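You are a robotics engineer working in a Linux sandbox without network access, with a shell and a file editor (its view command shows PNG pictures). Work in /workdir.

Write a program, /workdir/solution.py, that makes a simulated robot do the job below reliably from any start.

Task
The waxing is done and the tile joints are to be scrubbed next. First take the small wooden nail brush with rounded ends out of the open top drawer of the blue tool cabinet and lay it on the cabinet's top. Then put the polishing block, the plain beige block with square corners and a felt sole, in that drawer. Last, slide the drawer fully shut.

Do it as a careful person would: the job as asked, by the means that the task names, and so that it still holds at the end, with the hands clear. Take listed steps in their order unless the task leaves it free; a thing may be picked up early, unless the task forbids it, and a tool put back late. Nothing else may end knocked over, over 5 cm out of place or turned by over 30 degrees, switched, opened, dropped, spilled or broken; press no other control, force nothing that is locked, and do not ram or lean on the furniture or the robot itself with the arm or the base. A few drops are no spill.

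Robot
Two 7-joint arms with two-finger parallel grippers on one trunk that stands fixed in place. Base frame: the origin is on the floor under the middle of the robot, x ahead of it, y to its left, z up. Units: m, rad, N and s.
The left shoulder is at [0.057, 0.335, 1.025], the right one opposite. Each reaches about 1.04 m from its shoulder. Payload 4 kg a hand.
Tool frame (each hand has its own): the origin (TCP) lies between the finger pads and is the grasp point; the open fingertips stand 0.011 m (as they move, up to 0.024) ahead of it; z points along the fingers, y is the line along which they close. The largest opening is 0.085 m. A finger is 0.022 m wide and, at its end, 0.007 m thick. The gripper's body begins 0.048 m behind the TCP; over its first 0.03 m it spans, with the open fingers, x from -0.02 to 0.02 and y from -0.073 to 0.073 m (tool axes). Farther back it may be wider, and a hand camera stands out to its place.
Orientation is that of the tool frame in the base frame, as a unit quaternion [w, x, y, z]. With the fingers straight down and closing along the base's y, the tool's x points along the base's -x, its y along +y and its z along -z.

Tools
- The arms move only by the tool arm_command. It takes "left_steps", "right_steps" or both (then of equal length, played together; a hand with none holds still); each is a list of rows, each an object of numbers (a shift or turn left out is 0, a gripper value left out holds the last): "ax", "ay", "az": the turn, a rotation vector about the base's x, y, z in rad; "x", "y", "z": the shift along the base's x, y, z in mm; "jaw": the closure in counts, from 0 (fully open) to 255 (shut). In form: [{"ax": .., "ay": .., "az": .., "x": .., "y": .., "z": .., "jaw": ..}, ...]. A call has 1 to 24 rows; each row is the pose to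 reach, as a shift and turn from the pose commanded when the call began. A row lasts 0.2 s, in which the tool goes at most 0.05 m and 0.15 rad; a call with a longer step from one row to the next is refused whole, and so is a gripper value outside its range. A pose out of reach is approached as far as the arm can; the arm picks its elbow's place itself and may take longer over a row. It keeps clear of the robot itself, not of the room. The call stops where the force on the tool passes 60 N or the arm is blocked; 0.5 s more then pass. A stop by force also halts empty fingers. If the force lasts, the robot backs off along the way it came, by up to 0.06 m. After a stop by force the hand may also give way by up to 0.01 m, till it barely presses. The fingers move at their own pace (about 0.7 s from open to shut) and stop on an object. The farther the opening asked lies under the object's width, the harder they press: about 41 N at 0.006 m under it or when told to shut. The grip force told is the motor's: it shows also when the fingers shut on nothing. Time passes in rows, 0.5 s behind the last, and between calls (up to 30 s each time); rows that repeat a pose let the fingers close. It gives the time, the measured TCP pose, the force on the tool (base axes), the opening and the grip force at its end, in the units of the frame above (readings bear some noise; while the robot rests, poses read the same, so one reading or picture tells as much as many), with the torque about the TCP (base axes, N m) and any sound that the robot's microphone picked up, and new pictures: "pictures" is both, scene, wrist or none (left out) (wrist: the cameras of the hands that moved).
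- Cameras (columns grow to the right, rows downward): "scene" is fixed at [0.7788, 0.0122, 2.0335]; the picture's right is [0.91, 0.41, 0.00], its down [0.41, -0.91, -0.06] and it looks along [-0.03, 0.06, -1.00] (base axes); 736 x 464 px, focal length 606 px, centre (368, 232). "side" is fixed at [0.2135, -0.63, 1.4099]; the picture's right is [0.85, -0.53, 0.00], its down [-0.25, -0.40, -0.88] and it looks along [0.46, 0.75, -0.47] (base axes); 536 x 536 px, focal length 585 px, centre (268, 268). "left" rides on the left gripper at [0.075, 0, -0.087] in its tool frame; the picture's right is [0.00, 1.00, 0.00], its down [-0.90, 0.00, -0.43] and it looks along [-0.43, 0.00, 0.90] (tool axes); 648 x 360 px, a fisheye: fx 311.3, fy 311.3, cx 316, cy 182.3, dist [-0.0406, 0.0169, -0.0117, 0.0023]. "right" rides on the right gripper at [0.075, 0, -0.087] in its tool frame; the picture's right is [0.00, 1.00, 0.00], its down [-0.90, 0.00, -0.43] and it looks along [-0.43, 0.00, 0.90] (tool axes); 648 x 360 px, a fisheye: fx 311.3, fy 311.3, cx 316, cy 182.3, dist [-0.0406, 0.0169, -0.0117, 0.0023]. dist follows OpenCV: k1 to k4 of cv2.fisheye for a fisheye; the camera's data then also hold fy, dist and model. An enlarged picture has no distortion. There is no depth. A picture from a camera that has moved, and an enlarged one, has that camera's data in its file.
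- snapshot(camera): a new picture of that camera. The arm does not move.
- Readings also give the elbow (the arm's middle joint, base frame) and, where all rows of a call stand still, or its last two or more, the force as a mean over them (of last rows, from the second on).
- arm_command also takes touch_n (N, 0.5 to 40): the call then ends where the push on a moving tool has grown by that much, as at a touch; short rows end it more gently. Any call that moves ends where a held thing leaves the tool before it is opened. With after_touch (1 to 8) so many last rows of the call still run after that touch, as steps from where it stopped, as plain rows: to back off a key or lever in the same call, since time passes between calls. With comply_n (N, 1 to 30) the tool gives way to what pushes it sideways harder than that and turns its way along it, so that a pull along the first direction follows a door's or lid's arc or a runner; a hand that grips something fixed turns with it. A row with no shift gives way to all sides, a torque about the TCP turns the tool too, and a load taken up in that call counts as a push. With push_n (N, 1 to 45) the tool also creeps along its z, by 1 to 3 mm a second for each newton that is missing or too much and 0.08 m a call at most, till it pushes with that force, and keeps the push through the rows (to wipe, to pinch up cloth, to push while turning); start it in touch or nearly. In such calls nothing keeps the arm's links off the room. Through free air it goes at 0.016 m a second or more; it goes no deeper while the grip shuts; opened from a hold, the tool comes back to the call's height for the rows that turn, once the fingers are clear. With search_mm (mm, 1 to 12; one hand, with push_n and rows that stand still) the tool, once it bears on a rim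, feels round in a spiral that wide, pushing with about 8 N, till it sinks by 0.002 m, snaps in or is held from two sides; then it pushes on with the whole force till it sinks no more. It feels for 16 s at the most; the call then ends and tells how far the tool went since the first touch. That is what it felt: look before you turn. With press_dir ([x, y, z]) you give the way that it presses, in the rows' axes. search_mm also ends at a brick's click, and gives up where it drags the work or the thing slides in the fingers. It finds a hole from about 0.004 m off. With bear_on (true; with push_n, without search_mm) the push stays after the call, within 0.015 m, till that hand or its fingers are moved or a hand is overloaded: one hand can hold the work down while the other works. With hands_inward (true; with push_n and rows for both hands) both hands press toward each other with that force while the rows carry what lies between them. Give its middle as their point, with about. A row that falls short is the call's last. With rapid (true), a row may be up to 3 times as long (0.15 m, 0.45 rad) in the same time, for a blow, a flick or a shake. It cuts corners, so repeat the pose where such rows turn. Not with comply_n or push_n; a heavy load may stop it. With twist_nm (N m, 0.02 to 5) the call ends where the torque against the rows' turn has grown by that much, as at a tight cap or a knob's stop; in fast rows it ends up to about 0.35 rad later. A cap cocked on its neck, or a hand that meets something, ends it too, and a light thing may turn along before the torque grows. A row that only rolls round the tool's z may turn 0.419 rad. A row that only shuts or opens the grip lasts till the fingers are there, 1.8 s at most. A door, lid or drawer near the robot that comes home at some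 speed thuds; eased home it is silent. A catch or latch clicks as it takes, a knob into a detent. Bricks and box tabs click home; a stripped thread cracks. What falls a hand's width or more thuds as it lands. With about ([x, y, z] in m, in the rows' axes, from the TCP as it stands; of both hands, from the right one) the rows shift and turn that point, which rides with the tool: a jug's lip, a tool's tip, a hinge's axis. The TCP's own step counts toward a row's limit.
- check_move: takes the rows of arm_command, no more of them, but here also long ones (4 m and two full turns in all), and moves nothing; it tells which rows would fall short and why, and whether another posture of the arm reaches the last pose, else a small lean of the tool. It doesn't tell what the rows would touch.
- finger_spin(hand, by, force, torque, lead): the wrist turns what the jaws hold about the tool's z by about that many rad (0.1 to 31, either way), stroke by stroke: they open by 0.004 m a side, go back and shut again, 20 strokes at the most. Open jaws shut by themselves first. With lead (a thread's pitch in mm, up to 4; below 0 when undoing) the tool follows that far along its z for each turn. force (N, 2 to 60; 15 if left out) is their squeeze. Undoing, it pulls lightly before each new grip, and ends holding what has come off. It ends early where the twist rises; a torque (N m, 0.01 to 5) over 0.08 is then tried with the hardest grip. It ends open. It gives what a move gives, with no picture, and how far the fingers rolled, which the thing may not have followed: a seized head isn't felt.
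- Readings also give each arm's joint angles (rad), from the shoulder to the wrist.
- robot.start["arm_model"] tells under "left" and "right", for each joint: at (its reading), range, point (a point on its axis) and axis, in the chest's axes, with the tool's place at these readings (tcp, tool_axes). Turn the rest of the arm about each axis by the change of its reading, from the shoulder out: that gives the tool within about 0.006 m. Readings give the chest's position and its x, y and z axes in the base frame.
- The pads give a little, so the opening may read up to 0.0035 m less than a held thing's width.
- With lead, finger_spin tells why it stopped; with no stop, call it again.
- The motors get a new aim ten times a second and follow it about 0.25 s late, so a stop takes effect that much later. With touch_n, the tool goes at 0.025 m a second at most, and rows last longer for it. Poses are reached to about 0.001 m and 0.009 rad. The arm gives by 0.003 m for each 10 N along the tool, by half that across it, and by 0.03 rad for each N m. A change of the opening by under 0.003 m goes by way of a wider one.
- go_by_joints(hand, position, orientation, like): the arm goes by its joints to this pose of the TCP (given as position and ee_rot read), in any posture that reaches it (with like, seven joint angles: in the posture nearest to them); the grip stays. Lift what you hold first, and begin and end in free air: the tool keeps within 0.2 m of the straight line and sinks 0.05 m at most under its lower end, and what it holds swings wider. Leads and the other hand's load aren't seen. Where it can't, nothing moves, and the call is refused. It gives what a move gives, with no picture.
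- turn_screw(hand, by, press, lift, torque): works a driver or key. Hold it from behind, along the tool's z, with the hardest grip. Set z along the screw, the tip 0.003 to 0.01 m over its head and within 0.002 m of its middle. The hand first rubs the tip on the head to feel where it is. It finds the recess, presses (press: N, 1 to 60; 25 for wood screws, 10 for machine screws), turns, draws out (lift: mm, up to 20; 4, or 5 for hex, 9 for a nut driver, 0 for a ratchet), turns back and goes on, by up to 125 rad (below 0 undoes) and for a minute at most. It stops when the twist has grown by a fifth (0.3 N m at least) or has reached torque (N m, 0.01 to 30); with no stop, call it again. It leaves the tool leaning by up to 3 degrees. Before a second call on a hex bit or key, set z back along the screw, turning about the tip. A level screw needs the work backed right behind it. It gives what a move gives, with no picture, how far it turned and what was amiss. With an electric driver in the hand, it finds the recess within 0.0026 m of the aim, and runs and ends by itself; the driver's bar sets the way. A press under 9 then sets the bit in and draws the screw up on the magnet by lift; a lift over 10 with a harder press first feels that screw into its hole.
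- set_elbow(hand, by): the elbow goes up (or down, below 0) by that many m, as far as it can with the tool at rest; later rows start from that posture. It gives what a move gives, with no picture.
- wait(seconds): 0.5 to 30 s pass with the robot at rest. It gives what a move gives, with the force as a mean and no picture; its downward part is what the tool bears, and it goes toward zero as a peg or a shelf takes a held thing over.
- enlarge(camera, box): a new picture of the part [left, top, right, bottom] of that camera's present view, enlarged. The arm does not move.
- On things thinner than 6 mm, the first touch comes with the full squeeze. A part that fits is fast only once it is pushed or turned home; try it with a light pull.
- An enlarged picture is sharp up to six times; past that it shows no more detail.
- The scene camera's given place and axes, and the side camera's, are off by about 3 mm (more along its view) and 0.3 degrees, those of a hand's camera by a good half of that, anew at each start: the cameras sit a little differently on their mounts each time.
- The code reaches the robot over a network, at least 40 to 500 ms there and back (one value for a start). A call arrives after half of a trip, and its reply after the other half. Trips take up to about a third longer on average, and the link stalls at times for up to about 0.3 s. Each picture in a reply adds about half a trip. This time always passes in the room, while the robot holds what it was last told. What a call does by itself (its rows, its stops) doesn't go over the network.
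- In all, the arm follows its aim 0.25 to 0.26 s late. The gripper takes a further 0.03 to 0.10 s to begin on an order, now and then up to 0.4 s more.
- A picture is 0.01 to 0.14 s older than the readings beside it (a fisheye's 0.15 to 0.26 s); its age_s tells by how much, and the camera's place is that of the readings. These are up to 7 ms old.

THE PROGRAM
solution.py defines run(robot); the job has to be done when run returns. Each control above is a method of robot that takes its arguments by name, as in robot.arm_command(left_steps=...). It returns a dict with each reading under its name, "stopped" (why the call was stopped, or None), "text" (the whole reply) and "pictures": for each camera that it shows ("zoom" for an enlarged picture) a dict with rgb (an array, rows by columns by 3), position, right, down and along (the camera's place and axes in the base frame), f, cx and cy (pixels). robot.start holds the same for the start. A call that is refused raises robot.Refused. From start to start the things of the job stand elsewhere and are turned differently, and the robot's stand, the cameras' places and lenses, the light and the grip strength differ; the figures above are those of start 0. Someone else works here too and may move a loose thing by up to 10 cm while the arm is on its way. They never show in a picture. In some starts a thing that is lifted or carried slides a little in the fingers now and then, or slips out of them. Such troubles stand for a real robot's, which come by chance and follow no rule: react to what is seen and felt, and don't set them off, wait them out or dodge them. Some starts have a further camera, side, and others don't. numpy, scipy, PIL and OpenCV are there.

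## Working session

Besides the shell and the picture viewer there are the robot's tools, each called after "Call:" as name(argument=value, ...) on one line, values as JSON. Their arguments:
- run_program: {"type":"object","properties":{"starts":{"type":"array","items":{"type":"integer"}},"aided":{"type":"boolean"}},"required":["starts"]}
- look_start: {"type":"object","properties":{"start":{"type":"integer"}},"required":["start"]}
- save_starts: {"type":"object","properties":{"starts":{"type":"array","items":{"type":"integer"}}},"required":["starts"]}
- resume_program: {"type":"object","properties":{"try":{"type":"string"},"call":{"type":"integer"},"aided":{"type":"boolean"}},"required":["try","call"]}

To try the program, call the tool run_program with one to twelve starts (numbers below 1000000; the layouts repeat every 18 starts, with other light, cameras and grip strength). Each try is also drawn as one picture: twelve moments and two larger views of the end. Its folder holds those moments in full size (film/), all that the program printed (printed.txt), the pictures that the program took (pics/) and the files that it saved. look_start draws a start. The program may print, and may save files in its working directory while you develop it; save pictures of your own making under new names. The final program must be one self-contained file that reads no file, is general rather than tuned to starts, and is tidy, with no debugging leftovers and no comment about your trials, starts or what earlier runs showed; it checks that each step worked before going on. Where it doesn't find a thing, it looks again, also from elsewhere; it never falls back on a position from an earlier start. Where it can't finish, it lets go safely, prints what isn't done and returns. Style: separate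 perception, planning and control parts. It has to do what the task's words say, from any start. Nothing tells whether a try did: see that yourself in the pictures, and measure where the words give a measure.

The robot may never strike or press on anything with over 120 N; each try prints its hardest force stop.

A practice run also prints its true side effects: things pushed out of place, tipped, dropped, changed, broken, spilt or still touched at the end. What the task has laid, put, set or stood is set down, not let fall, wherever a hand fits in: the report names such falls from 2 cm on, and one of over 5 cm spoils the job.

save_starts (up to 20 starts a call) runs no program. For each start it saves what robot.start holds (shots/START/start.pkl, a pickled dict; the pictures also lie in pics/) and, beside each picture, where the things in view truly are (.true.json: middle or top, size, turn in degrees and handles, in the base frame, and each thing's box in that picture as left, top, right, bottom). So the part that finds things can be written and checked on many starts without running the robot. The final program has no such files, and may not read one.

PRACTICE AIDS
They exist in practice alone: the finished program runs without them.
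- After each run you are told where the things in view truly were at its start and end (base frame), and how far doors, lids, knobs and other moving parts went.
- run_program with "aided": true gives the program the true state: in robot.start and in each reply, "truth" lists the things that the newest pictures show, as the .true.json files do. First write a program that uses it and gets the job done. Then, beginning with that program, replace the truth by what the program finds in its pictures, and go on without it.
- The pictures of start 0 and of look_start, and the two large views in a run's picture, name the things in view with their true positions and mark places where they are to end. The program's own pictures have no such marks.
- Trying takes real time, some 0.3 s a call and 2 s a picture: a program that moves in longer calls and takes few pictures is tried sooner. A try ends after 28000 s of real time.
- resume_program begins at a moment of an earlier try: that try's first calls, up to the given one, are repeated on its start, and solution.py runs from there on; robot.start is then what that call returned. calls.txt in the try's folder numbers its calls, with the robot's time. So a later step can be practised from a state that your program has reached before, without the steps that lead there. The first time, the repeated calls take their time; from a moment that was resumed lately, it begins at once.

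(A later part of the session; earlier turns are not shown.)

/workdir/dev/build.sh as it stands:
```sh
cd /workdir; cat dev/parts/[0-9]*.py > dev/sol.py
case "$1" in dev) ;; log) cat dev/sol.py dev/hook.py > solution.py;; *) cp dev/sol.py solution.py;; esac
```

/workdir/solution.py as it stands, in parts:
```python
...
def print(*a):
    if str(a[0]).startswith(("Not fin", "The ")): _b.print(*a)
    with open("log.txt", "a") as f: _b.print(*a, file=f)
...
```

```bash
cd /workdir; cat dev/parts/3_perception.py
```

```text
# ======================================================================================
# Perception
# ======================================================================================

SURE, PLAIN = 0.55, 0.8
CELL = 0.003
GRID_U, GRID_V = np.arange(-0.60, 0.24, CELL), np.arange(-0.345, 0.347, CELL)
MAT_SPOTS = lattice(np.linspace(-0.2, 0.2, 30), np.linspace(-0.28, 0.28, 40), [MAT_Z])


def ramp(values, low, high):
    return np.clip((values - low) / (high - low), 0, 1)


class View:
    """A picture with its camera, the pixels that the robot covers, and colour cues from 0 to 1."""

    def __init__(self, picture, robot_balls=()):
        self.eye = np.array(picture["position"], float)
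        self.axes = np.array([picture["right"], picture["down"], picture["along"]], float)
        self.focal = np.array([picture["f"], picture.get("fy", picture["f"])], float)
        self.centre = np.array([picture["cx"], picture["cy"]], float) - 0.5
        self.fisheye = picture.get("model") == "fisheye"
        self.dist = np.array(picture.get("dist", ()), float).ravel()
        self.rgb = cv2.GaussianBlur(np.asarray(picture["rgb"], np.float32), (0, 0), 0.7)
        self.clear = self._uncovered(np.reshape(robot_balls, (-1, 4)))
        self.cues, self.tint = {}, np.ones(3)
        self.balance()

    def project(self, points):
        """Pixels of points; what lies behind the camera lands far outside the picture."""
        local = (points - self.eye) @ self.axes.T
        depth = np.maximum(local[..., 2:], 1e-4)
        flat = local[..., :2] / depth
        if self.fisheye:
            radius = np.linalg.norm(flat, axis=-1, keepdims=True) + 1e-12
            angle = np.arctan(radius)
            flat = flat / radius * angle * np.polyval([*self.dist[::-1], 1], angle ** 2)
        elif self.dist.any():
            k1, k2, _, _, k3 = np.pad(self.dist, (0, 5))[:5]
            flat = flat * np.polyval([k3, k2, k1, 1], np.minimum((flat ** 2).sum(-1, keepdims=True), 1.5))
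        return np.where(local[..., 2:] > 1e-4, np.clip(flat * self.focal + self.centre, -1e4, 1e4), -1e4)

    def _uncovered(self, balls):
        clear = np.ones(self.rgb.shape[:2], np.uint8)
        if self.fisheye:
            rows, columns = np.indices(clear.shape)
            clear[np.hypot(columns - self.centre[0], rows - self.centre[1]) > 0.99 * self.focal[0]] = 0
        ring = unit(np.linspace(0, 2 * np.pi, 16, endpoint=False))[:, :2]
        for *middle, radius in balls:
            sight = middle - self.eye
            distance = np.linalg.norm(sight)
            if distance < 1.5 * radius or sight @ self.axes[2] < max(radius, 0.35 * distance):
                continue
            across = np.linalg.svd(sight[None])[2][1:]
            outline = self.project(middle + (1.15 * radius + 0.002 + 0.012 * distance) * ring @ across)
            cv2.fillConvexPoly(clear, cv2.convexHull(outline.astype(np.int32)), 0)
        return clear.astype(np.float32)

    @staticmethod
    def sample(image, pixels):
        pixels = pixels.astype(np.float32)
        return cv2.remap(image, pixels[..., 0], pixels[..., 1], cv2.INTER_LINEAR)

    def sees(self, points, blinds=()):
        """Which of the points (n, m, 3) are in view, past the robot and the given boxes."""
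        seen = self.sample(self.clear, self.project(points)) > 0.99
        for box in blinds:
            seen &= ~box.hides(points, self.eye)
        return seen

    def colours(self, points):
        return np.maximum(self.sample(self.rgb, self.project(points)), 5)

    def tint_beside(self, other, scene):
        """This camera's tint, from that of another view and the spots of the mat that both show, and their number."""
        spots = scene.cabinet.to_base(MAT_SPOTS)[None]
        shared = self.sees(spots, scene.loose()) & other.sees(spots, scene.loose())
        if shared.sum() < 40:
            return 0, other.tint
        ratios = (self.colours(spots) / other.colours(spots))[shared]
        return shared.sum(), other.tint * np.median(ratios / ratios[:, 1:2], 0)

    def balance(self, cabinet=None, tint=None):
        """Work out the cues, measured against the dark mats if the cabinet is known, which also tell the tint."""
        grey = np.full(3, max(5, 0.5 * np.median(self.rgb)))
        if cabinet is not None:
            floor = lattice(np.linspace(INSIDE_U - cabinet.out + 0.03, -0.2, 10), MAT_SPOTS[:40, 1], [FLOOR_Z])
            spots = cabinet.to_base(np.vstack([MAT_SPOTS, floor]))[None]
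            colours = self.colours(spots)[self.sees(spots)]
            if len(colours) > 20:
                ranked = colours[np.argsort(colours.sum(1))]
                grey = ranked[len(ranked) // 5:3 * len(ranked) // 5].mean(0)
        self.tint = grey / grey[1] if tint is None else tint
        red, green, blue = np.moveaxis((self.rgb / (grey[1] * self.tint) + 0.2).astype(np.float32), -1, 0)
        light, reddish, yellowish = np.log(green / 1.2), np.log(red / green), np.log(green / blue)
        glaring = self.rgb[..., 0] > 245
        warm = yellowish + np.where(glaring, np.maximum(reddish, 0.7 * yellowish), reddish)
        lit = ramp(light, 0.25, 0.6)
        orange = ramp(reddish, 0.3, 0.45) * ramp(yellowish, 0.3, 0.5)
        tinted = ramp(warm, 0.11, 0.21) * ramp(light, -0.3, 0.15)
        brown = tinted * ramp(warm, 0.18, 0.33)
        rough = cv2.GaussianBlur(np.abs(light - cv2.GaussianBlur(light, (0, 0), 2)), (0, 0), 1.5)
        self.cues = {
            "brown": brown,
            "beige": tinted * ramp(-warm, -0.6, -0.45),
            "felt": ramp(light, 0.3, 0.7) * ramp(-np.abs(warm), -0.21, -0.11),
            "bristles": np.maximum(ramp(rough, 0.02, 0.07), 0.8 * brown),
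            "pale edge": np.clip(0.8 * light + np.clip(warm, 0, 0.3), -0.1, 1.2),
            "blue": ramp(-warm, 0.15, 0.45),
            "blue edge": np.clip((blue - red) / 1.2, -0.2, 1),
            "dark": ramp(-light, -0.75, -0.45) * ramp(-np.abs(warm), -0.35, -0.2),
            "wood": lit * ramp(warm, 0.12, 0.24) * ramp(-reddish, -0.5, -0.38),
            "wood edge": np.clip((red - blue) / 1.2 + 0.25 * (green - 1.2), -0.2, 1.6) / 1.2,
            "yellow": ramp(light, 0.6, 0.9) * ramp(yellowish - reddish, 0.18, 0.3),
            "red": ramp(reddish - yellowish, 0.3, 0.5) * ramp(reddish, 0.3, 0.5),
            "white": ramp(light, 0.7, 1.0) * ramp(-np.abs(warm), -0.25, -0.15),
            "bottle": np.maximum(ramp(light, 0.5, 0.8) * ramp(-np.abs(warm), -0.3, -0.2), orange),
            "bright": np.clip(0.25 * (red - 1.2), 0, 1.2),
            "light": light}

    def shift(self, believed, height, actual):
        """Move the camera so that a cabinet that it sees at one place, too high by height, lies at the other."""
        self.eye = actual.to_base(believed.to_local(self.eye)) - [0, 0, height]
        self.axes = turned(self.axes, actual.yaw - believed.yaw)


# ---- fitting outlines to edges ---------------------------------------------------------

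def find_edges(view, cue, pixels, normals, reach):
    """For each pixel, how far along its normal the cue falls off, and by how much."""
    steps = np.arange(-np.ceil(reach.max()) - 3, np.ceil(reach.max()) + 3.1, 0.5)
    line = pixels[:, None] + steps[:, None] * normals[:, None]
    profile, clear = view.sample(view.cues[cue], line), view.sample(view.clear, line) > 0.99
    drop = (profile[:, :-6] - profile[:, 6:]) * (clear[:, :-6] & clear[:, 6:])
    steps = steps[3:-3]
    nearness = np.exp(-0.7 * (steps / reach[:, None]) ** 2) * (np.abs(steps) <= reach[:, None])
    best = np.argmax(drop * nearness, 1)
    strength = drop[np.arange(len(best)), best]
    peak = np.maximum(drop - 0.5 * strength[:, None], 0) * (np.abs(steps - steps[best, None]) <= 2.5)
    return (peak * steps).sum(1) / (peak.sum(1) + 1e-9), strength


def fit_outline(outline, values, spread, views, cue, reaches, blinds=()):
    """Adjust a model's values till its outline lies on the cue's edges in all views.

    outline(values, view) gives points (n, 2, 3) in the model's frame, each on an edge and
    a little farther along it with the cue on the right, and a function that places them
    for any values. spread is how far each value is trusted. Gives the values, the share of
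    the visible outline that lies on an edge, and the share of the outline that is visible.
    """
    first, values, spread = np.array(values, float), np.array(values, float), np.array(spread, float)
    matched = visible = 0.0
    for reach in reaches:
        rows, misses, weights, hits, shares = [], [], [], [], [0.0]
        for view in views:
            pairs, place = outline(values, view)
            seen = view.sees(place(values, pairs), blinds).all(1)
            shares.append(seen.mean())
            if seen.sum() < 4:
                continue
            pairs = pairs[seen]
            points = place(values, pairs)
            pixels = view.project(points)
            along = pixels[:, 1] - pixels[:, 0]
            normals = along[:, ::-1] * [1, -1] / (np.linalg.norm(along, axis=1, keepdims=True) + 1e-9)
            grain = np.linalg.norm(points[:, 0] - view.eye, axis=1) / view.focal[0]
            offsets, strength = find_edges(view, cue, pixels[:, 0], normals, np.maximum(reach / grain, 1.5))
            moved = [view.project(place(values + step, pairs[:, 0])) - pixels[:, 0] for step in np.diag(0.01 * spread)]
            rows.append(100 * np.einsum("kni,ni->nk", moved, normals) * grain[:, None])
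            misses.append(offsets * grain)
            weights.append(ramp(strength, 0.08, 0.35))
            hits.append((strength > 0.12) & (np.abs(offsets * grain) < 0.0015 + 0.7 * grain))
        if not rows:
            return values, 0.0, 0.0
        rows, misses, weights = np.vstack(rows), np.concatenate(misses), np.concatenate(weights)
        matched, visible, step = np.concatenate(hits).mean(), max(shares), np.zeros(len(values))
        for _ in range(4):
            trust = weights / (1 + ((misses - rows @ step) / (0.35 * reach)) ** 2) / 0.004 ** 2
            step = np.linalg.solve((rows.T * trust) @ rows + np.eye(len(values)),
                                   (rows.T * trust) @ misses + (first - values) / spread)
        values = values + step * spread
    return values, matched, visible


def edge_pairs(start, end, spacing):
    """Points along a straight edge, each with a second one a little farther along it."""
    start, end = np.array(start, float), np.array(end, float)
    count = max(1, round(np.linalg.norm(end - start) / spacing))
    shares = (np.arange(count)[:, None] + [0.5, 0.6]) / count
    return start + shares[..., None] * (end - start)


def by_place(values, points):
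    return turned(points, values[2]) + [values[0], values[1], values[3]]


# ---- the cabinet -----------------------------------------------------------------------

def guess_cabinets(view):
    """The rough place of a dark rectangle of the cabinet's size with a blue rim, facing either way."""
    cell = 0.008
    xs, ys = np.arange(-0.6, 1.7, cell), np.arange(-1.5, 1.5, cell)
    ground = lattice(xs, ys, [MAT_Z + 0.006]).reshape(len(xs), len(ys), 3)
    u, v = np.meshgrid(*[np.arange(-54, 55) * cell] * 2, indexing="ij")
    view.balance()
    pixels, seen = view.project(ground), view.sees(ground)
    blue = cv2.dilate(view.sample(view.cues["blue"], pixels) * seen, np.ones((2, 2)))
    dark = (2 * view.sample(view.cues["dark"], pixels) - 1) * seen
    found = []
    for yaw in np.radians(np.arange(0, 180, 2.5)):
        gap = outline_distance(u * np.cos(yaw) + v * np.sin(yaw), v * np.cos(yaw) - u * np.sin(yaw),
                               (BODY_U - 0.005, BODY_V - 0.005), 0.0)
        rim, band, inside = (mask.astype(np.float32) / mask.sum() for mask in (
            np.abs(gap) < 0.007, np.abs(gap + 0.03) < 0.012, gap < -0.02))
        score = cv2.filter2D(blue, -1, rim - band) + 0.4 * cv2.filter2D(dark, -1, inside)
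        i, j = np.unravel_index(score.argmax(), score.shape)
        found.append((score[i, j], xs[i], ys[j], yaw))
    _, x, y, yaw = max(found)
    return [Cabinet(x, y, wrap(yaw + flip), 0.0) for flip in (0, np.pi)]


def fit_cabinet(cabinet, views, height_spread=0.005):
    """The cabinet set on the edge between its rim and its mat.

    Also gives how much too high it seems, how well it fits and how much of the edge is seen.
    """
    def outline(values, view):
        eye = Cabinet(*values[:3], 0.0).to_local(view.eye)
        corners = np.array([(-MAT_U, -MAT_V), (MAT_U, -MAT_V), (MAT_U, MAT_V), (-MAT_U, MAT_V)])
        pairs = []
        for start, end in zip(corners, np.roll(corners, -1, 0)):
            middle = (start + end) / 2
            z = MAT_Z if eye[:2] @ middle < middle @ middle else RIM_Z
            pairs.append(edge_pairs([*start, z], [*end, z], 0.008)[2:-2])
        return np.vstack(pairs), by_place

    values, matched, visible = fit_outline(outline, [cabinet.x, cabinet.y, cabinet.yaw, 0.0],
                                           [0.02, 0.02, 0.05, height_spread], views, "blue edge",
                                           (0.02, 0.012, 0.006, 0.004, 0.003))
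    return Cabinet(*values[:3], cabinet.out), values[3], matched, visible


def measure_drawer(cabinet, views, least=0.0):
    """How far the drawer is out, by its bright pull beside its blue panel, and how plain that is."""
    outs = np.arange(least - 0.01, FULLY_OUT + 0.01, 0.001)
    scores, counts = np.zeros(len(outs)), np.zeros(len(outs))

    def strip(view, u):
        points = lattice(u - outs, np.linspace(-0.27, 0.27, 40), [PULL_Z[1]]).reshape(len(outs), -1, 3)
        points = cabinet.to_base(points)
        pixels = view.project(points)
        return (view.sample(view.cues["blue"], pixels), view.sample(view.cues["bright"], pixels),
                view.sees(points, cabinet.body()))

    for view, depth in itertools.product(views, (0.002, 0.005, 0.008)):
        blue, panel, seen = strip(view, PANEL_U[0] + depth)
        _, pull, also = strip(view, PANEL_U[0] - 2 * depth)
        scores += ((0.3 + 0.7 * blue) * ramp(pull - panel, 0.05, 0.4) * (seen & also)).sum(1)
        counts += (seen & also).sum(1)
    scores /= np.maximum(counts, 40)
    edge = edge_pairs([PANEL_U[0], 0.27, PULL_Z[1]], [PANEL_U[0], -0.27, PULL_Z[1]], 0.01)

    def outline(_, __):
        return edge, lambda values, points: cabinet.to_base(points - [values[0], 0, 0])

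    values, _, _ = fit_outline(outline, [outs[scores.argmax()]], [0.01], views, "bright", (0.008, 0.004),
                               cabinet.body())
    return max(0.0, values[0]), scores.max()


def drawer_darkness(cabinet, views):
    """The share of the open drawer's floor that looks dark."""
    plan = plan_view(cabinet, views, "dark", FLOOR_Z, cabinet.body() + cabinet.drawer()[1:])
    floor = plan[region(cabinet, FLOOR_Z, 0.01) & (plan != 0)]
    return (floor > 0).mean() if len(floor) > 100 else 0.0


def locate_cabinet(views, others=()):
    """The cabinet with its open drawer, or None. Other views only help with the drawer."""
    best, best_score = None, 0.2
    for view in views:
        for guess in guess_cabinets(view):
            for each in (*views, *others):
                each.balance(guess)
            cabinet, _, matched, visible = fit_cabinet(guess, [view])
            out, plain = measure_drawer(cabinet, [*views, *others], least=0.1)
            cabinet = replace(cabinet, out=out)
            score = matched * min(1, visible / 0.4) * min(1, plain / 0.3) * drawer_darkness(cabinet, [*views, *others])
            if score > best_score:
                best, best_score = cabinet, score
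    return best


# ---- things on the top and in the drawer -----------------------------------------------

def grid_cells(cabinet, z):
    """The middles of the cells of the cabinet's grid at one height, in the base frame."""
    return cabinet.to_base(lattice(GRID_U, GRID_V, [z]).reshape(len(GRID_U), -1, 3))


def plan_view(cabinet, views, cue, z, blinds=()):
    """A cue on the cabinet's grid at one height: 1 where it shows, -1 where not, 0 where unseen."""
    points = grid_cells(cabinet, z)
    total, count = np.zeros(points.shape[:2], np.float32), np.zeros(points.shape[:2], np.float32)
    for view in views:
        seen = view.sees(points, blinds)
        total += (2 * view.sample(view.cues[cue], view.project(points)) - 1) * seen
        count += seen
    return total / np.maximum(count, 1)


def region(cabinet, z, inset):
    """The grid cells over the mat, or over the drawer's floor, according to the height."""
    u, v = GRID_U[:, None], GRID_V[None]
    if z > LINTEL_Z:
        return (np.abs(u) < MAT_U - inset) & (np.abs(v) < MAT_V - inset)
    return (u > INSIDE_U - cabinet.out + inset) & (u < -0.1) & (np.abs(v) < INSIDE_V - inset)


def match_footprint(cabinet, plan, allowed, half, radius, count=1, fringe=0.5):
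    """The best places (score, x, y, yaw) for a footprint that is filled by a cue and has none round it."""
    cells = int((np.hypot(*half) + 0.012) / CELL) + 1
    u, v = np.meshgrid(*[np.arange(-cells, cells + 1) * CELL] * 2, indexing="ij")
    yaws = np.arange(0, np.pi, 0.004 / max(half)) if radius < max(half) else np.zeros(1)
    best, best_yaw = np.full(plan.shape, -9.0, np.float32), np.zeros(plan.shape)
    for yaw in yaws:
        gap = outline_distance(u * np.cos(yaw) + v * np.sin(yaw), v * np.cos(yaw) - u * np.sin(yaw), half, radius)
        inside, ring = gap < 0, (gap > 0.001) & (gap < 0.011)
        kernel = (inside / inside.sum() - fringe * ring / ring.sum()) / (1 + fringe)
        score = cv2.filter2D(plan, -1, kernel.astype(np.float32), borderType=cv2.BORDER_CONSTANT)
        best_yaw[score > best] = yaw
        best = np.maximum(best, score)
    best[~allowed] = -9
    found = []
    for _ in range(count):
        i, j = np.unravel_index(best.argmax(), best.shape)
        x, y, _ = cabinet.to_base([GRID_U[i], GRID_V[j], 0])
        found.append((best[i, j], x, y, cabinet.yaw + best_yaw[i, j]))
        best[np.hypot(GRID_U[:, None] - GRID_U[i], GRID_V[None] - GRID_V[j]) < 0.03] = -9
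    return found


def silhouette(corners, place):
    """The outline function, for fit_outline, of the hull of some corners."""
    def outline(values, view):
        pixels = view.project(place(values, corners)).astype(np.float32)
        hull = corners[cv2.convexHull(pixels, returnPoints=False).ravel()]
        hull = np.vstack([hull, hull[:1]])
        run = np.concatenate([[0], np.cumsum(np.linalg.norm(np.diff(hull, axis=0), axis=1))])
        at = (np.arange(90)[:, None] + [0.3, 0.6]) / 90 * run[-1]
        return np.stack([np.interp(at, run, hull[:, k]) for k in range(3)], -1), place
    return outline


def colour_match(thing, view, blinds):
    """The area of the thing that a view sees, and how much of that has the colour that it should have."""
    area = agreeing = 0.0
    sight = (view.eye - thing.foot) / np.linalg.norm(view.eye - thing.foot)
    for (points, normals), cue in zip(thing.rest.skins, thing.rest.build.cues):
        points = (thing.foot + turned(points, thing.yaw))[None]
        weights = np.maximum(turned(normals, thing.yaw) @ sight, 0) * view.sees(points, blinds)[0]
        weights *= np.where(normals[:, 2] > 0.5 * np.linalg.norm(normals, axis=1), 1.0, 0.4)
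        area += weights.sum()
        agreeing += weights @ view.sample(view.cues[cue], view.project(points))[0]
    return area, agreeing


def fit_in_view(thing, view, blinds, reaches):
    """The thing set on its outline in one view, or on that of its top face, as its sides may be in shade.

    Also gives the share of the outline that is visible, which the quality doesn't allow for yet.
    """
    rest, fits, cue = thing.rest, [], "pale edge" if thing.tipped else "wood edge"
    corners = np.vstack([rest.body, rest.sole]) if thing.tipped else rest.body
    for hull in (corners, corners[corners[:, 2] > corners[:, 2].max() - 0.007]):
        values, matched, visible = fit_outline(silhouette(hull, by_place), [thing.x, thing.y, thing.yaw, thing.z],
                                               [0.02, 0.02, 0.4, 0.0003], [view], cue, reaches, blinds)
        fit = replace(thing, x=values[0], y=values[1], yaw=values[2])
        area, agreeing = colour_match(fit, view, blinds)
        share = agreeing / (area + 1e-12)
        fits.append((matched * (0.5 + share), replace(fit, quality=matched * ramp(share, 0.3, 0.85),
                                                      extent=max(0.0, 2 * agreeing - area)), visible))
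        if matched * share > 0.88 or visible == 0:
            break
    return max(fits, key=lambda each: each[0])[1:]


def fit_thing(thing, views, blinds, reaches=(0.012, 0.009, 0.006, 0.004, 0.003, 0.002)):
    """The thing fitted in each view by itself, as cameras disagree a little, and then the mean of those fits."""
    corners = (thing.foot + turned(thing.rest.body, thing.yaw))[None]
    worths = []
    for view in views:
        sight = view.eye - thing.foot
        blur = 0.002 + 0.012 * (sight @ sight) / max(sight[2], 0.01) * (1 if view.fisheye else 0.15)
        worths.append((view.sees(corners, blinds).mean() ** 2 + 1e-6) / blur ** 2)
    fits, shares = [], []
    for k in np.argsort(worths)[::-1]:
        fit, visible = fit_in_view(fits[0] if fits else thing, views[k], blinds, reaches[1:] if fits else reaches)
        if fits and (np.linalg.norm(fit.foot - fits[0].foot) > 0.016 or abs(fit.yaw - fits[0].yaw) > 0.2):
            fit = replace(fits[0], quality=0.0, extent=0.0)
        fits.append(fit)
        shares.append((visible ** 2 + 1e-6, worths[k] * (fit.quality ** 2 + 1e-6), visible))
    trust, weights, visible = np.transpose(shares)
    x, y, yaw = np.average([(fit.x, fit.y, fit.yaw) for fit in fits], 0, weights)
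    quality = np.average([fit.quality for fit in fits], 0, trust) * min(1, visible.sum() / 0.55)
    return replace(thing, x=x, y=y, yaw=yaw, quality=quality, extent=sum(fit.extent for fit in fits))


def search_thing(rest, scene, views):
    """Fits of a thing that lies in the given way, anywhere in the drawer or on the top."""
    cabinet = scene.cabinet
    part, cue = (rest.sole, "felt") if rest.name == BLOCK and rest.up[2] < -0.9 else (rest.body, "wood")
    low, high = part.min(0), part.max(0)
    for z in (FLOOR_Z, MAT_Z):
        blinds = scene.blinds(Thing(rest, 0, 0, z, 0))
        plan = plan_view(cabinet, views, cue, z + high[2], [box for box in blinds if box.name not in RESTS])
        allowed = region(cabinet, z, 0.006) & ~covered(scene, z, 0.0 if cue == "felt" else 0.02)
        for score, x, y, yaw in match_footprint(cabinet, plan, allowed, (high - low)[:2] / 2, rest.radius, 3):
            for side in (yaw, yaw + np.pi)[:(score > 0.2) * (1 if abs(rest.up[2]) > 0.9 else 2)]:
                foot = [x, y, z] - turned((low + high) / 2 * [1, 1, 0], side)
                yield fit_thing(Thing(rest, *foot, side), views, blinds)


def covered(scene, z, height):
    """The grid cells at the level z on which clutter of more than that height stands."""
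    cells = grid_cells(scene.cabinet, z)
    boxes = [box for box in replace(scene, things={}).loose() if box.z[0] == z and box.z[1] > z + height]
    return np.any([box.level_distance(cells) < 0.004 for box in boxes] + [np.zeros(cells.shape[:2], bool)], 0)


def find_things(names, scene, views):
    """The best fits, by name, of those of the named things that are in view. No two claim the same place.

    A thing is looked for where it was, which needs less proof, then upright anywhere, then lying in any way.
    """
    found, fits = {}, []
    for thing in (scene.things[name] for name in names if name in scene.things):
        fit = fit_thing(thing, views, scene.blinds(thing))
        fits.append((1.15, 0.15 * (np.linalg.norm(fit.foot - thing.foot) < 0.006), fit))
    for upright, enough in ((None, 0.95), (True, 0.85), (False, SURE)):
        fits += [(1.1 if upright else 1.0, 0.0, fit) for name in names if name not in found
                 for rest in RESTS[name] if rest.upright == upright for fit in search_thing(rest, scene, views)]
        for _, credit, fit in sorted(fits, key=lambda each: -each[0] * each[2].quality * each[2].extent):
            if (fit.quality + credit > enough and fit.name not in found
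                    and all(other.box().distance(fit.foot + [0, 0, 0.01]) > 0.006 for other in found.values())):
                found[fit.name] = fit
    return found


def fit_clutter(item, place, views):
    """The item's place when set on its outline, from several rough places and turns."""
    outlines = [silhouette(corners, by_place) for corners in item.hulls]

    def outline(values, view):
        return np.vstack([each(values, view)[0] for each in outlines]), by_place

    fits, count = [], item.tries
    for turn, (dx, dy, _) in zip(np.arange(count) * 2 * np.pi / count, item.blur / 2 * unit(np.arange(count) * 2.4)):
        values, matched, _ = fit_outline(outline, [place[0] + dx, place[1] + dy, place[2] + turn, MAT_Z],
                                         [item.blur, item.blur, 15 * item.blur, 0.0003], views, item.edge_cue,
                                         np.geomspace(item.blur, 0.003, 6))
        fits.append((matched, tuple(values[:3])))
    return max(fits)[1]


def search_clutter(item, cabinet, views, plan, taken, least):
    """The place (x, y, yaw) on the top, clear of the taken boxes, that matches an item well enough, or None."""
    allowed, cells = region(cabinet, MAT_Z, 0.8 * item.seen_half[1]), grid_cells(cabinet, MAT_Z)
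    for box in taken:
        allowed &= box.level_distance(cells) > 0.01
    (score, *place), = match_footprint(cabinet, plan, allowed, item.seen_half, item.seen_radius)
    if score < least:
        return None
    place = fit_clutter(item, place, views) if item.hulls else tuple(place)
    return place if (np.abs(cabinet.to_local([*place[:2], 0])[:2]) < [MAT_U - 0.01, MAT_V - 0.01]).all() else None


def find_clutter(item, scene, views):
    """The place (x, y, yaw) of an item on the top, or None. What is hidden stays where it was seen."""
    cabinet, place = scene.cabinet, scene.clutter.get(item.name)
    taken = [box for box in scene.loose() if box.z[0] > LINTEL_Z and box.name not in (item.name, "ink pad")]
    blinds = [box for box in taken if box.z[1] > MAT_Z + max(item.levels)]
    plan = np.mean([plan_view(cabinet, views, item.cue, MAT_Z + level, blinds) for level in item.levels], 0)
    if place is None:
        return search_clutter(item, cabinet, views, plan, taken, 0.25)
    footprint = Box(item.name, *place, item.seen_half, (0, 0), item.seen_radius)
    there = plan[footprint.level_distance(grid_cells(cabinet, MAT_Z)) < 0]
    if there.mean() < (-0.15 if (there == 0).mean() > 0.15 else 0.3):
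        moved = search_clutter(item, cabinet, views, plan, taken, 0.45)
        if moved and np.hypot(moved[0] - place[0], moved[1] - place[1]) > max(0.012, item.blur):
            return moved
    return place


def update_scene(scene, names, views):
    """Bring the clutter and the named things up to date. Gives, by name, the things that were seen.

    What has a colour of its own comes first, so that it can't be taken for one of the wooden things.
    """
    def update_clutter(wooden):
        for item in CLUTTER.values():
            place = (item.cue == "wood") == wooden and find_clutter(item, scene, views)
            if place:
                scene.clutter[item.name] = place

    update_clutter(wooden=False)
    seen = find_things(names, scene, views)
    scene.things.update(seen)
    update_clutter(wooden=True)
    return seen


def unexplained(scene, views):
    """The grid cells of the top that no view shows as bare mat, although nothing is known to stand there."""
    cabinet, cells = scene.cabinet, grid_cells(scene.cabinet, MAT_Z)
    odd = region(cabinet, MAT_Z, 0.008) & np.all([plan_view(cabinet, [view], "dark", MAT_Z) <= 0 for view in views], 0)
    for box in scene.loose():
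        odd &= box.level_distance(cells) > 0.012
    return cv2.morphologyEx(odd.astype(np.uint8), cv2.MORPH_OPEN, np.ones((5, 5))) > 0
```

```bash
cd /workdir; sh dev/build.sh; awk 'length>120{print FILENAME": "FNR}' solution.py; python -m pyflakes solution.py 2>&1 | head; python - <<'E'
import re,ast
s=open('/workdir/solution.py').read()
t=ast.parse(s)
names=set()
for n in ast.walk(t):
    if isinstance(n,(ast.FunctionDef,ast.ClassDef)): names.add(n.name)
for n in t.body:
    if isinstance(n,ast.Assign):
        for x in ast.walk(n.targets[0]):
            if isinstance(x,ast.Name): names.add(x.id)
print([n for n in names if len(re.findall(r'\b'+re.escape(n)+r'\b',s))<2])
print(re.findall(r'open\(|truth|pickle|print\(.*',s))
E
wc -l solution.py; tail -5 solution.py
```

```text
python3.13: No module named pyflakes
[]
['print(cabinet, plan, allowed, half, radius, count=1, fringe=0.5):', 'print(cabinet, plan, allowed, (high - low)[:2] / 2, rest.radius, 3):', 'print(cabinet, plan, allowed, item.seen_half, item.seen_radius)', 'print(f"The {name} could not be set on its sole.")', 'print(f"Not finished, as {trouble}: " + "; ".join(undone for undone, _ in steps[done:]) + ".")', 'print(f"The hands could not be taken away: {trouble}")']
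2217 solution.py
            break
    try:
        job.let_go()
    except robot.Refused as trouble:
        print(f"The hands could not be taken away: {trouble}")
```

Call:
run_program(starts=[400,401,402,403,404,405,406,407,408,409,410,411])

```text
start 400: the program ran to its end; ended at 280 s after 130 calls; force stops 0; side effects: none; picture: runs/030_start400/film.png
truly, at the start (base frame, m): nail brush middle [0.548, 0.231, 0.869], turned 87.0 degrees; cabinet top top [0.918, 0.1, 0.96], turned -90.0 degrees; felt polishing block middle [0.803, 0.011, 0.976], turned 2.0 degrees; top cabinet drawer inside top [0.659, 0.1, 0.852], turned -90.0 degrees; top cabinet drawer middle [0.569, 0.1, 0.872], slid to 0.25 (shut 0.0, open 0.375)
truly, at the end (base frame, m): nail brush middle [0.912, -0.05, 0.977], turned -2.0 degrees; cabinet top top [0.918, 0.1, 0.96], turned -90.0 degrees; felt polishing block middle [0.873, 0.069, 0.868], turned -25.0 degrees; top cabinet drawer middle [0.819, 0.1, 0.872], slid to -0.0 (shut 0.0, open 0.375)
truly, parts that move: top cabinet drawer slides from 0 (shut) to 375 (open) mm: 250 at the start, -0 to 250 on the way, -0 at the end; degreaser bottle trigger turns from 0 (shut) to 20 (open) degrees: -0 at the start, -0 to -0 on the way, -0 at the end; second cabinet drawer slides from 0 (shut) to 375 (open) mm: 0 at the start, 0 to 0 on the way, 0 at the end; third cabinet drawer slides from 0 (shut) to 375 (open) mm: 0 at the start, 0 to 0 on the way, 0 at the end; fourth cabinet drawer slides from 0 (shut) to 375 (open) mm: 0 at the start, 0 to 0 on the way, 0 at the end

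start 401: the program ran to its end; ended at 222 s after 127 calls; force stops 0; side effects: none; picture: runs/030_start401/film.png
truly, at the start (base frame, m): nail brush middle [0.531, 0.226, 0.869], turned 49.0 degrees; cabinet top top [0.918, 0.1, 0.96], turned -90.0 degrees; felt polishing block middle [0.929, -0.007, 0.976], turned -128.0 degrees; top cabinet drawer inside top [0.659, 0.1, 0.852], turned -90.0 degrees; top cabinet drawer middle [0.569, 0.1, 0.872], slid to 0.25 (shut 0.0, open 0.375)
truly, at the end (base frame, m): nail brush middle [0.769, 0.339, 0.977], turned 179.0 degrees; cabinet top top [0.918, 0.1, 0.96], turned -90.0 degrees; felt polishing block middle [0.869, -0.066, 0.868], turned -126.0 degrees; top cabinet drawer middle [0.819, 0.1, 0.872], slid to -0.0 (shut 0.0, open 0.375)
truly, parts that move: top cabinet drawer slides from 0 (shut) to 375 (open) mm: 250 at the start, -0 to 250 on the way, -0 at the end; second cabinet drawer slides from 0 (shut) to 375 (open) mm: 0 at the start, 0 to 0 on the way, 0 at the end; third cabinet drawer slides from 0 (shut) to 375 (open) mm: 0 at the start, 0 to 0 on the way, 0 at the end; fourth cabinet drawer slides from 0 (shut) to 375 (open) mm: 0 at the start, 0 to 0 on the way, 0 at the end; degreaser bottle trigger turns from 0 (shut) to 20 (open) degrees: -0 at the start, -0 to -0 on the way, -0 at the end

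start 402: the program ran to its end; ended at 265 s after 137 calls; force stops 0; side effects: none; picture: runs/030_start402/film.png
truly, at the start (base frame, m): nail brush middle [0.557, 0.278, 0.869], turned 54.0 degrees; cabinet top top [0.968, 0.1, 0.96], turned -90.0 degrees; felt polishing block middle [0.867, -0.079, 0.976], turned 4.0 degrees; top cabinet drawer inside top [0.709, 0.1, 0.852], turned -90.0 degrees; top cabinet drawer middle [0.619, 0.1, 0.872], slid to 0.25 (shut 0.0, open 0.375)
truly, at the end (base frame, m): nail brush middle [0.835, 0.368, 0.977], turned -178.0 degrees; cabinet top top [0.968, 0.1, 0.96], turned -90.0 degrees; felt polishing block middle [1.017, -0.082, 0.868], turned 23.0 degrees; top cabinet drawer middle [0.869, 0.1, 0.872], slid to -0.0 (shut 0.0, open 0.375)
truly, parts that move: top cabinet drawer slides from 0 (shut) to 375 (open) mm: 250 at the start, -0 to 353.8 on the way, -0 at the end; second cabinet drawer slides from 0 (shut) to 375 (open) mm: 0 at the start, 0 to 0 on the way, 0 at the end; third cabinet drawer slides from 0 (shut) to 375 (open) mm: 0 at the start, 0 to 0 on the way, 0 at the end; degreaser bottle trigger turns from 0 (shut) to 20 (open) degrees: -0 at the start, -0 to -0 on the way, -0 at the end; fourth cabinet drawer slides from 0 (shut) to 375 (open) mm: 0 at the start, 0 to 0 on the way, 0 at the end

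start 403: the program ran to its end; ended at 194 s after 101 calls; force stops 0; side effects: none; picture: runs/030_start403/film.png
truly, at the start (base frame, m): nail brush middle [0.694, -0.081, 0.869], turned -172.0 degrees; cabinet top top [0.968, 0.1, 0.96], turned -90.0 degrees; felt polishing block middle [0.832, -0.066, 0.976], turned 51.0 degrees; top cabinet drawer inside top [0.709, 0.1, 0.852], turned -90.0 degrees; top cabinet drawer middle [0.619, 0.1, 0.872], slid to 0.25 (shut 0.0, open 0.375)
truly, at the end (base frame, m): nail brush middle [0.819, 0.202, 0.977], turned 150.0 degrees; cabinet top top [0.968, 0.1, 0.96], turned -90.0 degrees; felt polishing block middle [0.918, -0.098, 0.868], turned 55.0 degrees; top cabinet drawer middle [0.869, 0.1, 0.872], slid to -0.0 (shut 0.0, open 0.375)
truly, parts that move: top cabinet drawer slides from 0 (shut) to 375 (open) mm: 250 at the start, -0 to 250 on the way, -0 at the end; second cabinet drawer slides from 0 (shut) to 375 (open) mm: 0 at the start, 0 to 0 on the way, 0 at the end; third cabinet drawer slides from 0 (shut) to 375 (open) mm: 0 at the start, 0 to 0 on the way, 0 at the end; fourth cabinet drawer slides from 0 (shut) to 375 (open) mm: 0 at the start, 0 to 0 on the way, 0 at the end; degreaser bottle trigger turns from 0 (shut) to 20 (open) degrees: -0 at the start, -0 to -0 on the way, -0 at the end

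start 404: the program ran to its end; ended at 201 s after 105 calls; force stops 0; side effects: none; picture: runs/030_start404/film.png
truly, at the start (base frame, m): nail brush middle [0.58, -0.072, 0.869], turned 168.0 degrees; cabinet top top [0.918, 0.1, 0.96], turned -90.0 degrees; felt polishing block middle [0.808, -0.042, 0.976], turned -113.0 degrees; top cabinet drawer inside top [0.659, 0.1, 0.852], turned -90.0 degrees; top cabinet drawer middle [0.569, 0.1, 0.872], slid to 0.25 (shut 0.0, open 0.375)
truly, at the end (base frame, m): nail brush middle [0.759, 0.201, 0.977], turned 124.0 degrees; cabinet top top [0.918, 0.1, 0.96], turned -90.0 degrees; felt polishing block middle [0.865, -0.023, 0.868], turned -150.0 degrees; top cabinet drawer middle [0.819, 0.1, 0.872], slid to -0.0 (shut 0.0, open 0.375)
truly, parts that move: top cabinet drawer slides from 0 (shut) to 375 (open) mm: 250 at the start, -0 to 250 on the way, -0 at the end; second cabinet drawer slides from 0 (shut) to 375 (open) mm: 0 at the start, 0 to 0 on the way, 0 at the end; third cabinet drawer slides from 0 (shut) to 375 (open) mm: 0 at the start, 0 to 0 on the way, 0 at the end; fourth cabinet drawer slides from 0 (shut) to 375 (open) mm: 0 at the start, 0 to 0 on the way, 0 at the end; degreaser bottle trigger turns from 0 (shut) to 20 (open) degrees: -0 at the start, -0 to -0 on the way, -0 at the end

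start 405: the program ran to its end; ended at 182 s after 103 calls; force stops 0; side effects: none; picture: runs/030_start405/film.png
truly, at the start (base frame, m): nail brush middle [0.517, -0.057, 0.869], turned 5.0 degrees; cabinet top top [0.918, 0.1, 0.96], turned -90.0 degrees; felt polishing block middle [0.732, 0.112, 0.976], turned 98.0 degrees; top cabinet drawer inside top [0.659, 0.1, 0.852], turned -90.0 degrees; top cabinet drawer middle [0.569, 0.1, 0.872], slid to 0.25 (shut 0.0, open 0.375)
truly, at the end (base frame, m): nail brush middle [0.77, -0.054, 0.977], turned 22.0 degrees; cabinet top top [0.918, 0.1, 0.96], turned -90.0 degrees; felt polishing block middle [0.856, 0.125, 0.868], turned 69.0 degrees; top cabinet drawer middle [0.819, 0.1, 0.872], slid to -0.0 (shut 0.0, open 0.375)
truly, parts that move: top cabinet drawer slides from 0 (shut) to 375 (open) mm: 250 at the start, -0 to 250 on the way, -0 at the end; second cabinet drawer slides from 0 (shut) to 375 (open) mm: 0 at the start, 0 to 0 on the way, 0 at the end; third cabinet drawer slides from 0 (shut) to 375 (open) mm: 0 at the start, 0 to 0 on the way, 0 at the end; fourth cabinet drawer slides from 0 (shut) to 375 (open) mm: 0 at the start, 0 to 0 on the way, 0 at the end

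start 406: the program ran to its end; ended at 186 s after 98 calls; force stops 0; side effects: none; picture: runs/030_start406/film.png
truly, at the start (base frame, m): nail brush middle [0.462, -0.003, 0.869], turned -122.0 degrees; cabinet top top [0.861, -0.154, 0.96], turned -135.0 degrees; felt polishing block middle [0.618, -0.141, 0.976], turned -161.0 degrees; top cabinet drawer inside top [0.678, 0.029, 0.852], turned -135.0 degrees; top cabinet drawer middle [0.615, 0.093, 0.872], slid to 0.25 (shut 0.0, open 0.375); hand brush middle [0.679, -0.325, 0.999], turned -45.0 degrees
truly, at the end (base frame, m): nail brush middle [0.726, -0.229, 0.977], turned -170.0 degrees; cabinet top top [0.861, -0.154, 0.96], turned -135.0 degrees; felt polishing block middle [0.675, -0.222, 0.868], turned -146.0 degrees; top cabinet drawer middle [0.791, -0.084, 0.872], slid to -0.0 (shut 0.0, open 0.375)
truly, parts that move: top cabinet drawer slides from 0 (shut) to 375 (open) mm: 250 at the start, -0 to 250 on the way, -0 at the end; second cabinet drawer slides from 0 (shut) to 375 (open) mm: 0 at the start, 0 to 0 on the way, 0 at the end; third cabinet drawer slides from 0 (shut) to 375 (open) mm: 0 at the start, 0 to 0 on the way, 0 at the end; fourth cabinet drawer slides from 0 (shut) to 375 (open) mm: 0 at the start, 0 to 0 on the way, 0 at the end; degreaser bottle trigger turns from 0 (shut) to 20 (open) degrees: -0 at the start, -0 to -0 on the way, -0 at the end

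start 407: the program ran to its end; ended at 258 s after 169 calls; force stops 0; side effects: none; picture: runs/030_start407/film.png
truly, at the start (base frame, m): nail brush middle [0.576, 0.027, 0.869], turned -122.0 degrees; cabinet top top [0.918, 0.15, 0.96], turned -90.0 degrees; felt polishing block middle [0.87, -0.012, 0.976], turned 3.0 degrees; top cabinet drawer inside top [0.659, 0.15, 0.852], turned -90.0 degrees; top cabinet drawer middle [0.569, 0.15, 0.872], slid to 0.25 (shut 0.0, open 0.375)
truly, at the end (base frame, m): nail brush middle [0.779, 0.401, 0.977], turned -175.0 degrees; cabinet top top [0.918, 0.15, 0.96], turned -90.0 degrees; top cabinet drawer middle [0.819, 0.15, 0.872], slid to -0.0 (shut 0.0, open 0.375)
truly, parts that move: top cabinet drawer slides from 0 (shut) to 375 (open) mm: 250 at the start, -0 to 250 on the way, -0 at the end; second cabinet drawer slides from 0 (shut) to 375 (open) mm: 0 at the start, 0 to 0 on the way, 0 at the end; third cabinet drawer slides from 0 (shut) to 375 (open) mm: 0 at the start, 0 to 0 on the way, 0 at the end; fourth cabinet drawer slides from 0 (shut) to 375 (open) mm: 0 at the start, 0 to 0 on the way, 0 at the end; degreaser bottle trigger turns from 0 (shut) to 20 (open) degrees: -0 at the start, -0 to -0 on the way, -0 at the end

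start 408: the program ran to its end; ended at 192 s after 118 calls; force stops 0; side effects: none; picture: runs/030_start408/film.png
truly, at the start (base frame, m): nail brush middle [0.652, 0.26, 0.869], turned 100.0 degrees; cabinet top top [0.968, 0.15, 0.96], turned -90.0 degrees; felt polishing block middle [0.888, -0.021, 0.976], turned -84.0 degrees; top cabinet drawer inside top [0.709, 0.15, 0.852], turned -90.0 degrees; top cabinet drawer middle [0.619, 0.15, 0.872], slid to 0.25 (shut 0.0, open 0.375)
truly, at the end (base frame, m): nail brush middle [0.938, 0.134, 0.977], turned 167.0 degrees; cabinet top top [0.968, 0.15, 0.96], turned -90.0 degrees; felt polishing block middle [0.925, -0.063, 0.868], turned -33.0 degrees; top cabinet drawer middle [0.869, 0.15, 0.872], slid to -0.0 (shut 0.0, open 0.375)
truly, parts that move: top cabinet drawer slides from 0 (shut) to 375 (open) mm: 250 at the start, -0 to 250 on the way, -0 at the end; degreaser bottle trigger turns from 0 (shut) to 20 (open) degrees: -0 at the start, -0 to -0 on the way, -0 at the end; second cabinet drawer slides from 0 (shut) to 375 (open) mm: 0 at the start, 0 to 0 on the way, 0 at the end; third cabinet drawer slides from 0 (shut) to 375 (open) mm: 0 at the start, 0 to 0 on the way, 0 at the end; fourth cabinet drawer slides from 0 (shut) to 375 (open) mm: 0 at the start, 0 to 0 on the way, 0 at the end

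start 409: the program ran to its end; ended at 169 s after 105 calls; force stops 0; side effects: none; picture: runs/030_start409/film.png
truly, at the start (base frame, m): nail brush middle [0.598, -0.01, 0.869], turned 119.0 degrees; cabinet top top [0.918, 0.15, 0.96], turned -90.0 degrees; felt polishing block middle [0.732, 0.086, 0.976], turned -75.0 degrees; top cabinet drawer inside top [0.659, 0.15, 0.852], turned -90.0 degrees; top cabinet drawer middle [0.569, 0.15, 0.872], slid to 0.25 (shut 0.0, open 0.375)
truly, at the end (base frame, m): nail brush middle [0.806, -0.017, 0.977], turned 155.0 degrees; cabinet top top [0.918, 0.15, 0.96], turned -90.0 degrees; felt polishing block middle [0.876, 0.067, 0.868], turned -26.0 degrees; top cabinet drawer middle [0.819, 0.15, 0.872], slid to -0.0 (shut 0.0, open 0.375)
truly, parts that move: top cabinet drawer slides from 0 (shut) to 375 (open) mm: 250 at the start, -0 to 250 on the way, -0 at the end; second cabinet drawer slides from 0 (shut) to 375 (open) mm: 0 at the start, 0 to 0 on the way, 0 at the end; third cabinet drawer slides from 0 (shut) to 375 (open) mm: 0 at the start, 0 to 0 on the way, 0 at the end; fourth cabinet drawer slides from 0 (shut) to 375 (open) mm: 0 at the start, 0 to 0 on the way, 0 at the end; degreaser bottle trigger turns from 0 (shut) to 20 (open) degrees: -0 at the start, -0 to -0 on the way, -0 at the end

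start 410: the program ran to its end; ended at 223 s after 132 calls; force stops 0; side effects: none; picture: runs/030_start410/film.png
truly, at the start (base frame, m): nail brush middle [0.618, 0.302, 0.869], turned -35.0 degrees; cabinet top top [0.918, 0.1, 0.96], turned -90.0 degrees; felt polishing block middle [0.944, 0.019, 0.976], turned -177.0 degrees; top cabinet drawer inside top [0.659, 0.1, 0.852], turned -90.0 degrees; top cabinet drawer middle [0.569, 0.1, 0.872], slid to 0.25 (shut 0.0, open 0.375)
truly, at the end (base frame, m): nail brush middle [0.772, -0.048, 0.977], turned -48.0 degrees; cabinet top top [0.918, 0.1, 0.96], turned -90.0 degrees; felt polishing block middle [0.871, 0.116, 0.868], turned -141.0 degrees; top cabinet drawer middle [0.819, 0.1, 0.872], slid to -0.0 (shut 0.0, open 0.375)
truly, parts that move: top cabinet drawer slides from 0 (shut) to 375 (open) mm: 250 at the start, -0 to 250 on the way, -0 at the end; second cabinet drawer slides from 0 (shut) to 375 (open) mm: 0 at the start, 0 to 0 on the way, 0 at the end; third cabinet drawer slides from 0 (shut) to 375 (open) mm: 0 at the start, 0 to 0 on the way, 0 at the end; fourth cabinet drawer slides from 0 (shut) to 375 (open) mm: 0 at the start, 0 to 0 on the way, 0 at the end; degreaser bottle trigger turns from 0 (shut) to 20 (open) degrees: -0 at the start, -0 to -0 on the way, -0 at the end

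start 411: the program ran to its end; ended at 183 s after 102 calls; force stops 0; side effects: none; picture: runs/030_start411/film.png
truly, at the start (base frame, m): nail brush middle [0.335, 0.529, 0.869], turned 97.0 degrees; cabinet top top [0.649, 0.72, 0.96], turned -45.0 degrees; felt polishing block middle [0.732, 0.578, 0.976], turned -130.0 degrees; top cabinet drawer inside top [0.466, 0.537, 0.852], turned -45.0 degrees; top cabinet drawer middle [0.403, 0.473, 0.872], slid to 0.25 (shut 0.0, open 0.375); paste wax tin middle [0.603, 0.614, 0.974], turned 45.0 degrees; batch card middle [0.461, 0.727, 0.96], turned -45.0 degrees; ink pad middle [0.624, 0.79, 0.968], turned -45.0 degrees; rubber stamp middle [0.525, 0.861, 0.999], turned -45.0 degrees
truly, at the end (base frame, m): nail brush middle [0.359, 0.815, 0.977], turned 58.0 degrees; cabinet top top [0.649, 0.72, 0.96], turned -45.0 degrees; felt polishing block middle [0.698, 0.581, 0.868], turned -170.0 degrees; top cabinet drawer middle [0.579, 0.65, 0.872], slid to -0.0 (shut 0.0, open 0.375)
truly, parts that move: top cabinet drawer slides from 0 (shut) to 375 (open) mm: 250 at the start, -0 to 250 on the way, -0 at the end; second cabinet drawer slides from 0 (shut) to 375 (open) mm: 0 at the start, 0 to 0 on the way, 0 at the end; third cabinet drawer slides from 0 (shut) to 375 (open) mm: 0 at the start, 0 to 0 on the way, 0 at the end; fourth cabinet drawer slides from 0 (shut) to 375 (open) mm: 0 at the start, 0 to 0 on the way, 0 at the end; degreaser bottle trigger turns from 0 (shut) to 20 (open) degrees: -0 at the start, -0 to -0 on the way, -0 at the end
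```

View /workdir/runs/030_start407/film.png

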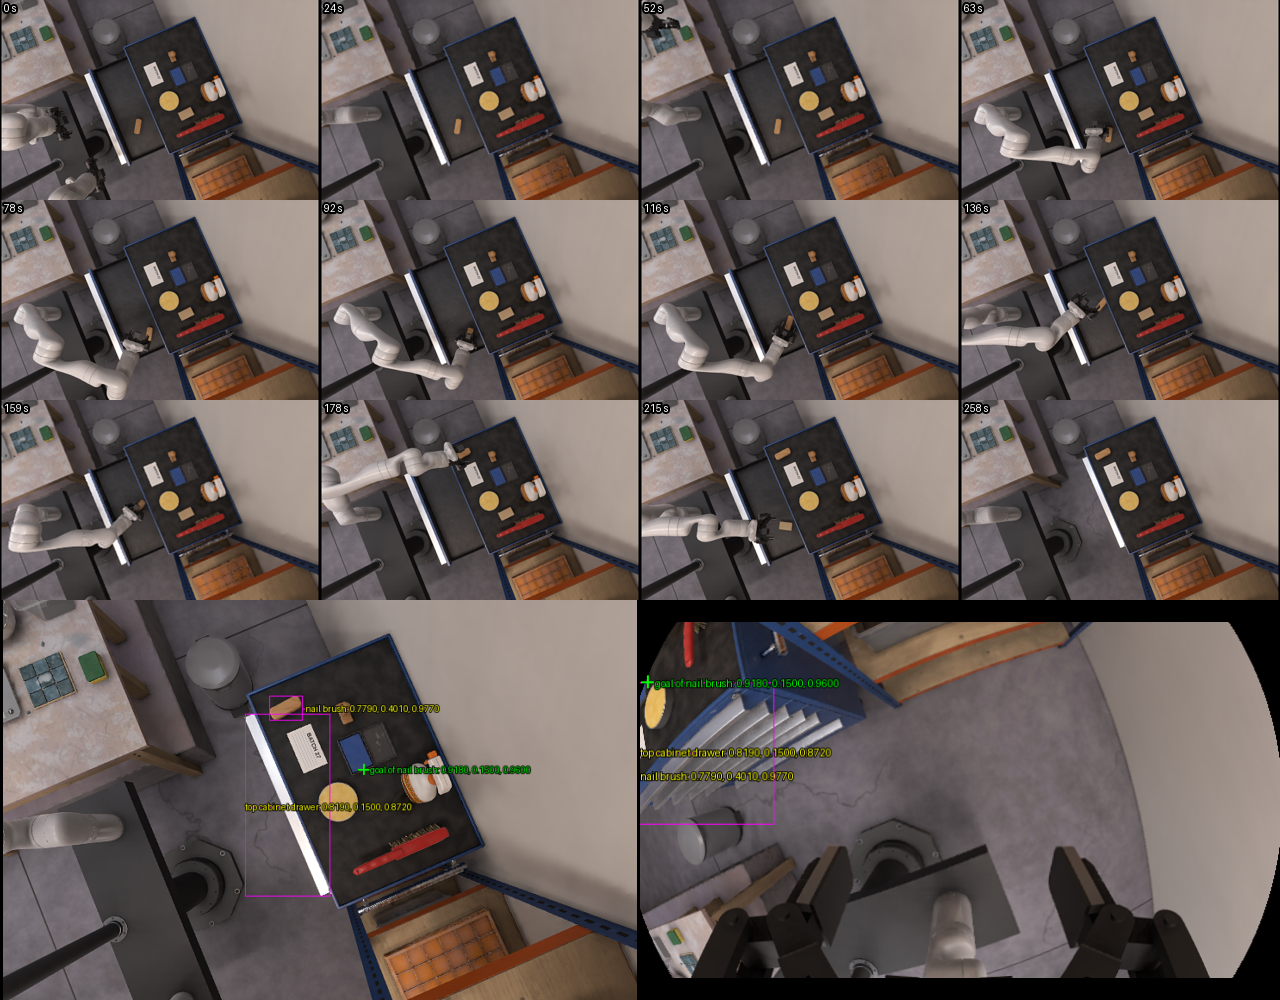

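```bash
cd /workdir; cat runs/030_*/printed.txt | sort | uniq -c; ls runs/030_start407 runs/030_start407/pics | head -90 | tr '\n' ' '
```

```text
runs/030_start407: calls.txt film film.png pics printed.txt solution.py  runs/030_start407/pics: 000_left.json 000_left.png 000_right.json 000_right.png 000_scene.json 000_scene.png 000_side.json 000_side.png 001_scene.json 001_scene.png 002_side.json 002_side.png 004_left.json 004_left.png 006_right.json 006_right.png 015_scene.json 015_scene.png 016_side.json 016_side.png 022_right.json 022_right.png 023_scene.json 023_scene.png 025_right.json 025_right.png 036_scene.json 036_scene.png 038_left.json 038_left.png 042_scene.json 042_scene.png 044_left.json 044_left.png 048_scene.json 048_scene.png 050_left.json 050_left.png 053_scene.json 053_scene.png 055_left.json 055_left.png 059_scene.json 059_scene.png 061_left.json 061_left.png 068_scene.json 068_scene.png 070_left.json 070_left.png 076_scene.json 076_scene.png 078_left.json 078_left.png 082_scene.json 082_scene.png 084_left.json 084_left.png 087_scene.json 087_scene.png 089_left.json 089_left.png 096_scene.json 096_scene.png 098_left.json 098_left.png 105_scene.json 105_scene.png 107_left.json 107_left.png 111_scene.json 111_scene.png 113_left.json 113_left.png 116_scene.json 116_scene.png 118_left.json 118_left.png 125_scene.json 125_scene.png 127_left.json 
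```

```bash
cd /workdir; python - <<'E'
from PIL import Image, ImageDraw
import glob
fs=sorted(glob.glob('runs/030_start407/pics/*_left.png'))[2:14]
W,H=432,240
im=Image.new('RGB',(W*3,H*4))
for k,f in enumerate(fs):
    t=Image.open(f).resize((W,H)); ImageDraw.Draw(t).text((4,4),f.split('/')[-1],fill='yellow'); im.paste(t,(k%3*W,k//3*H))
im.save('dev/m407.png')
E
```

```text
(no output)
```

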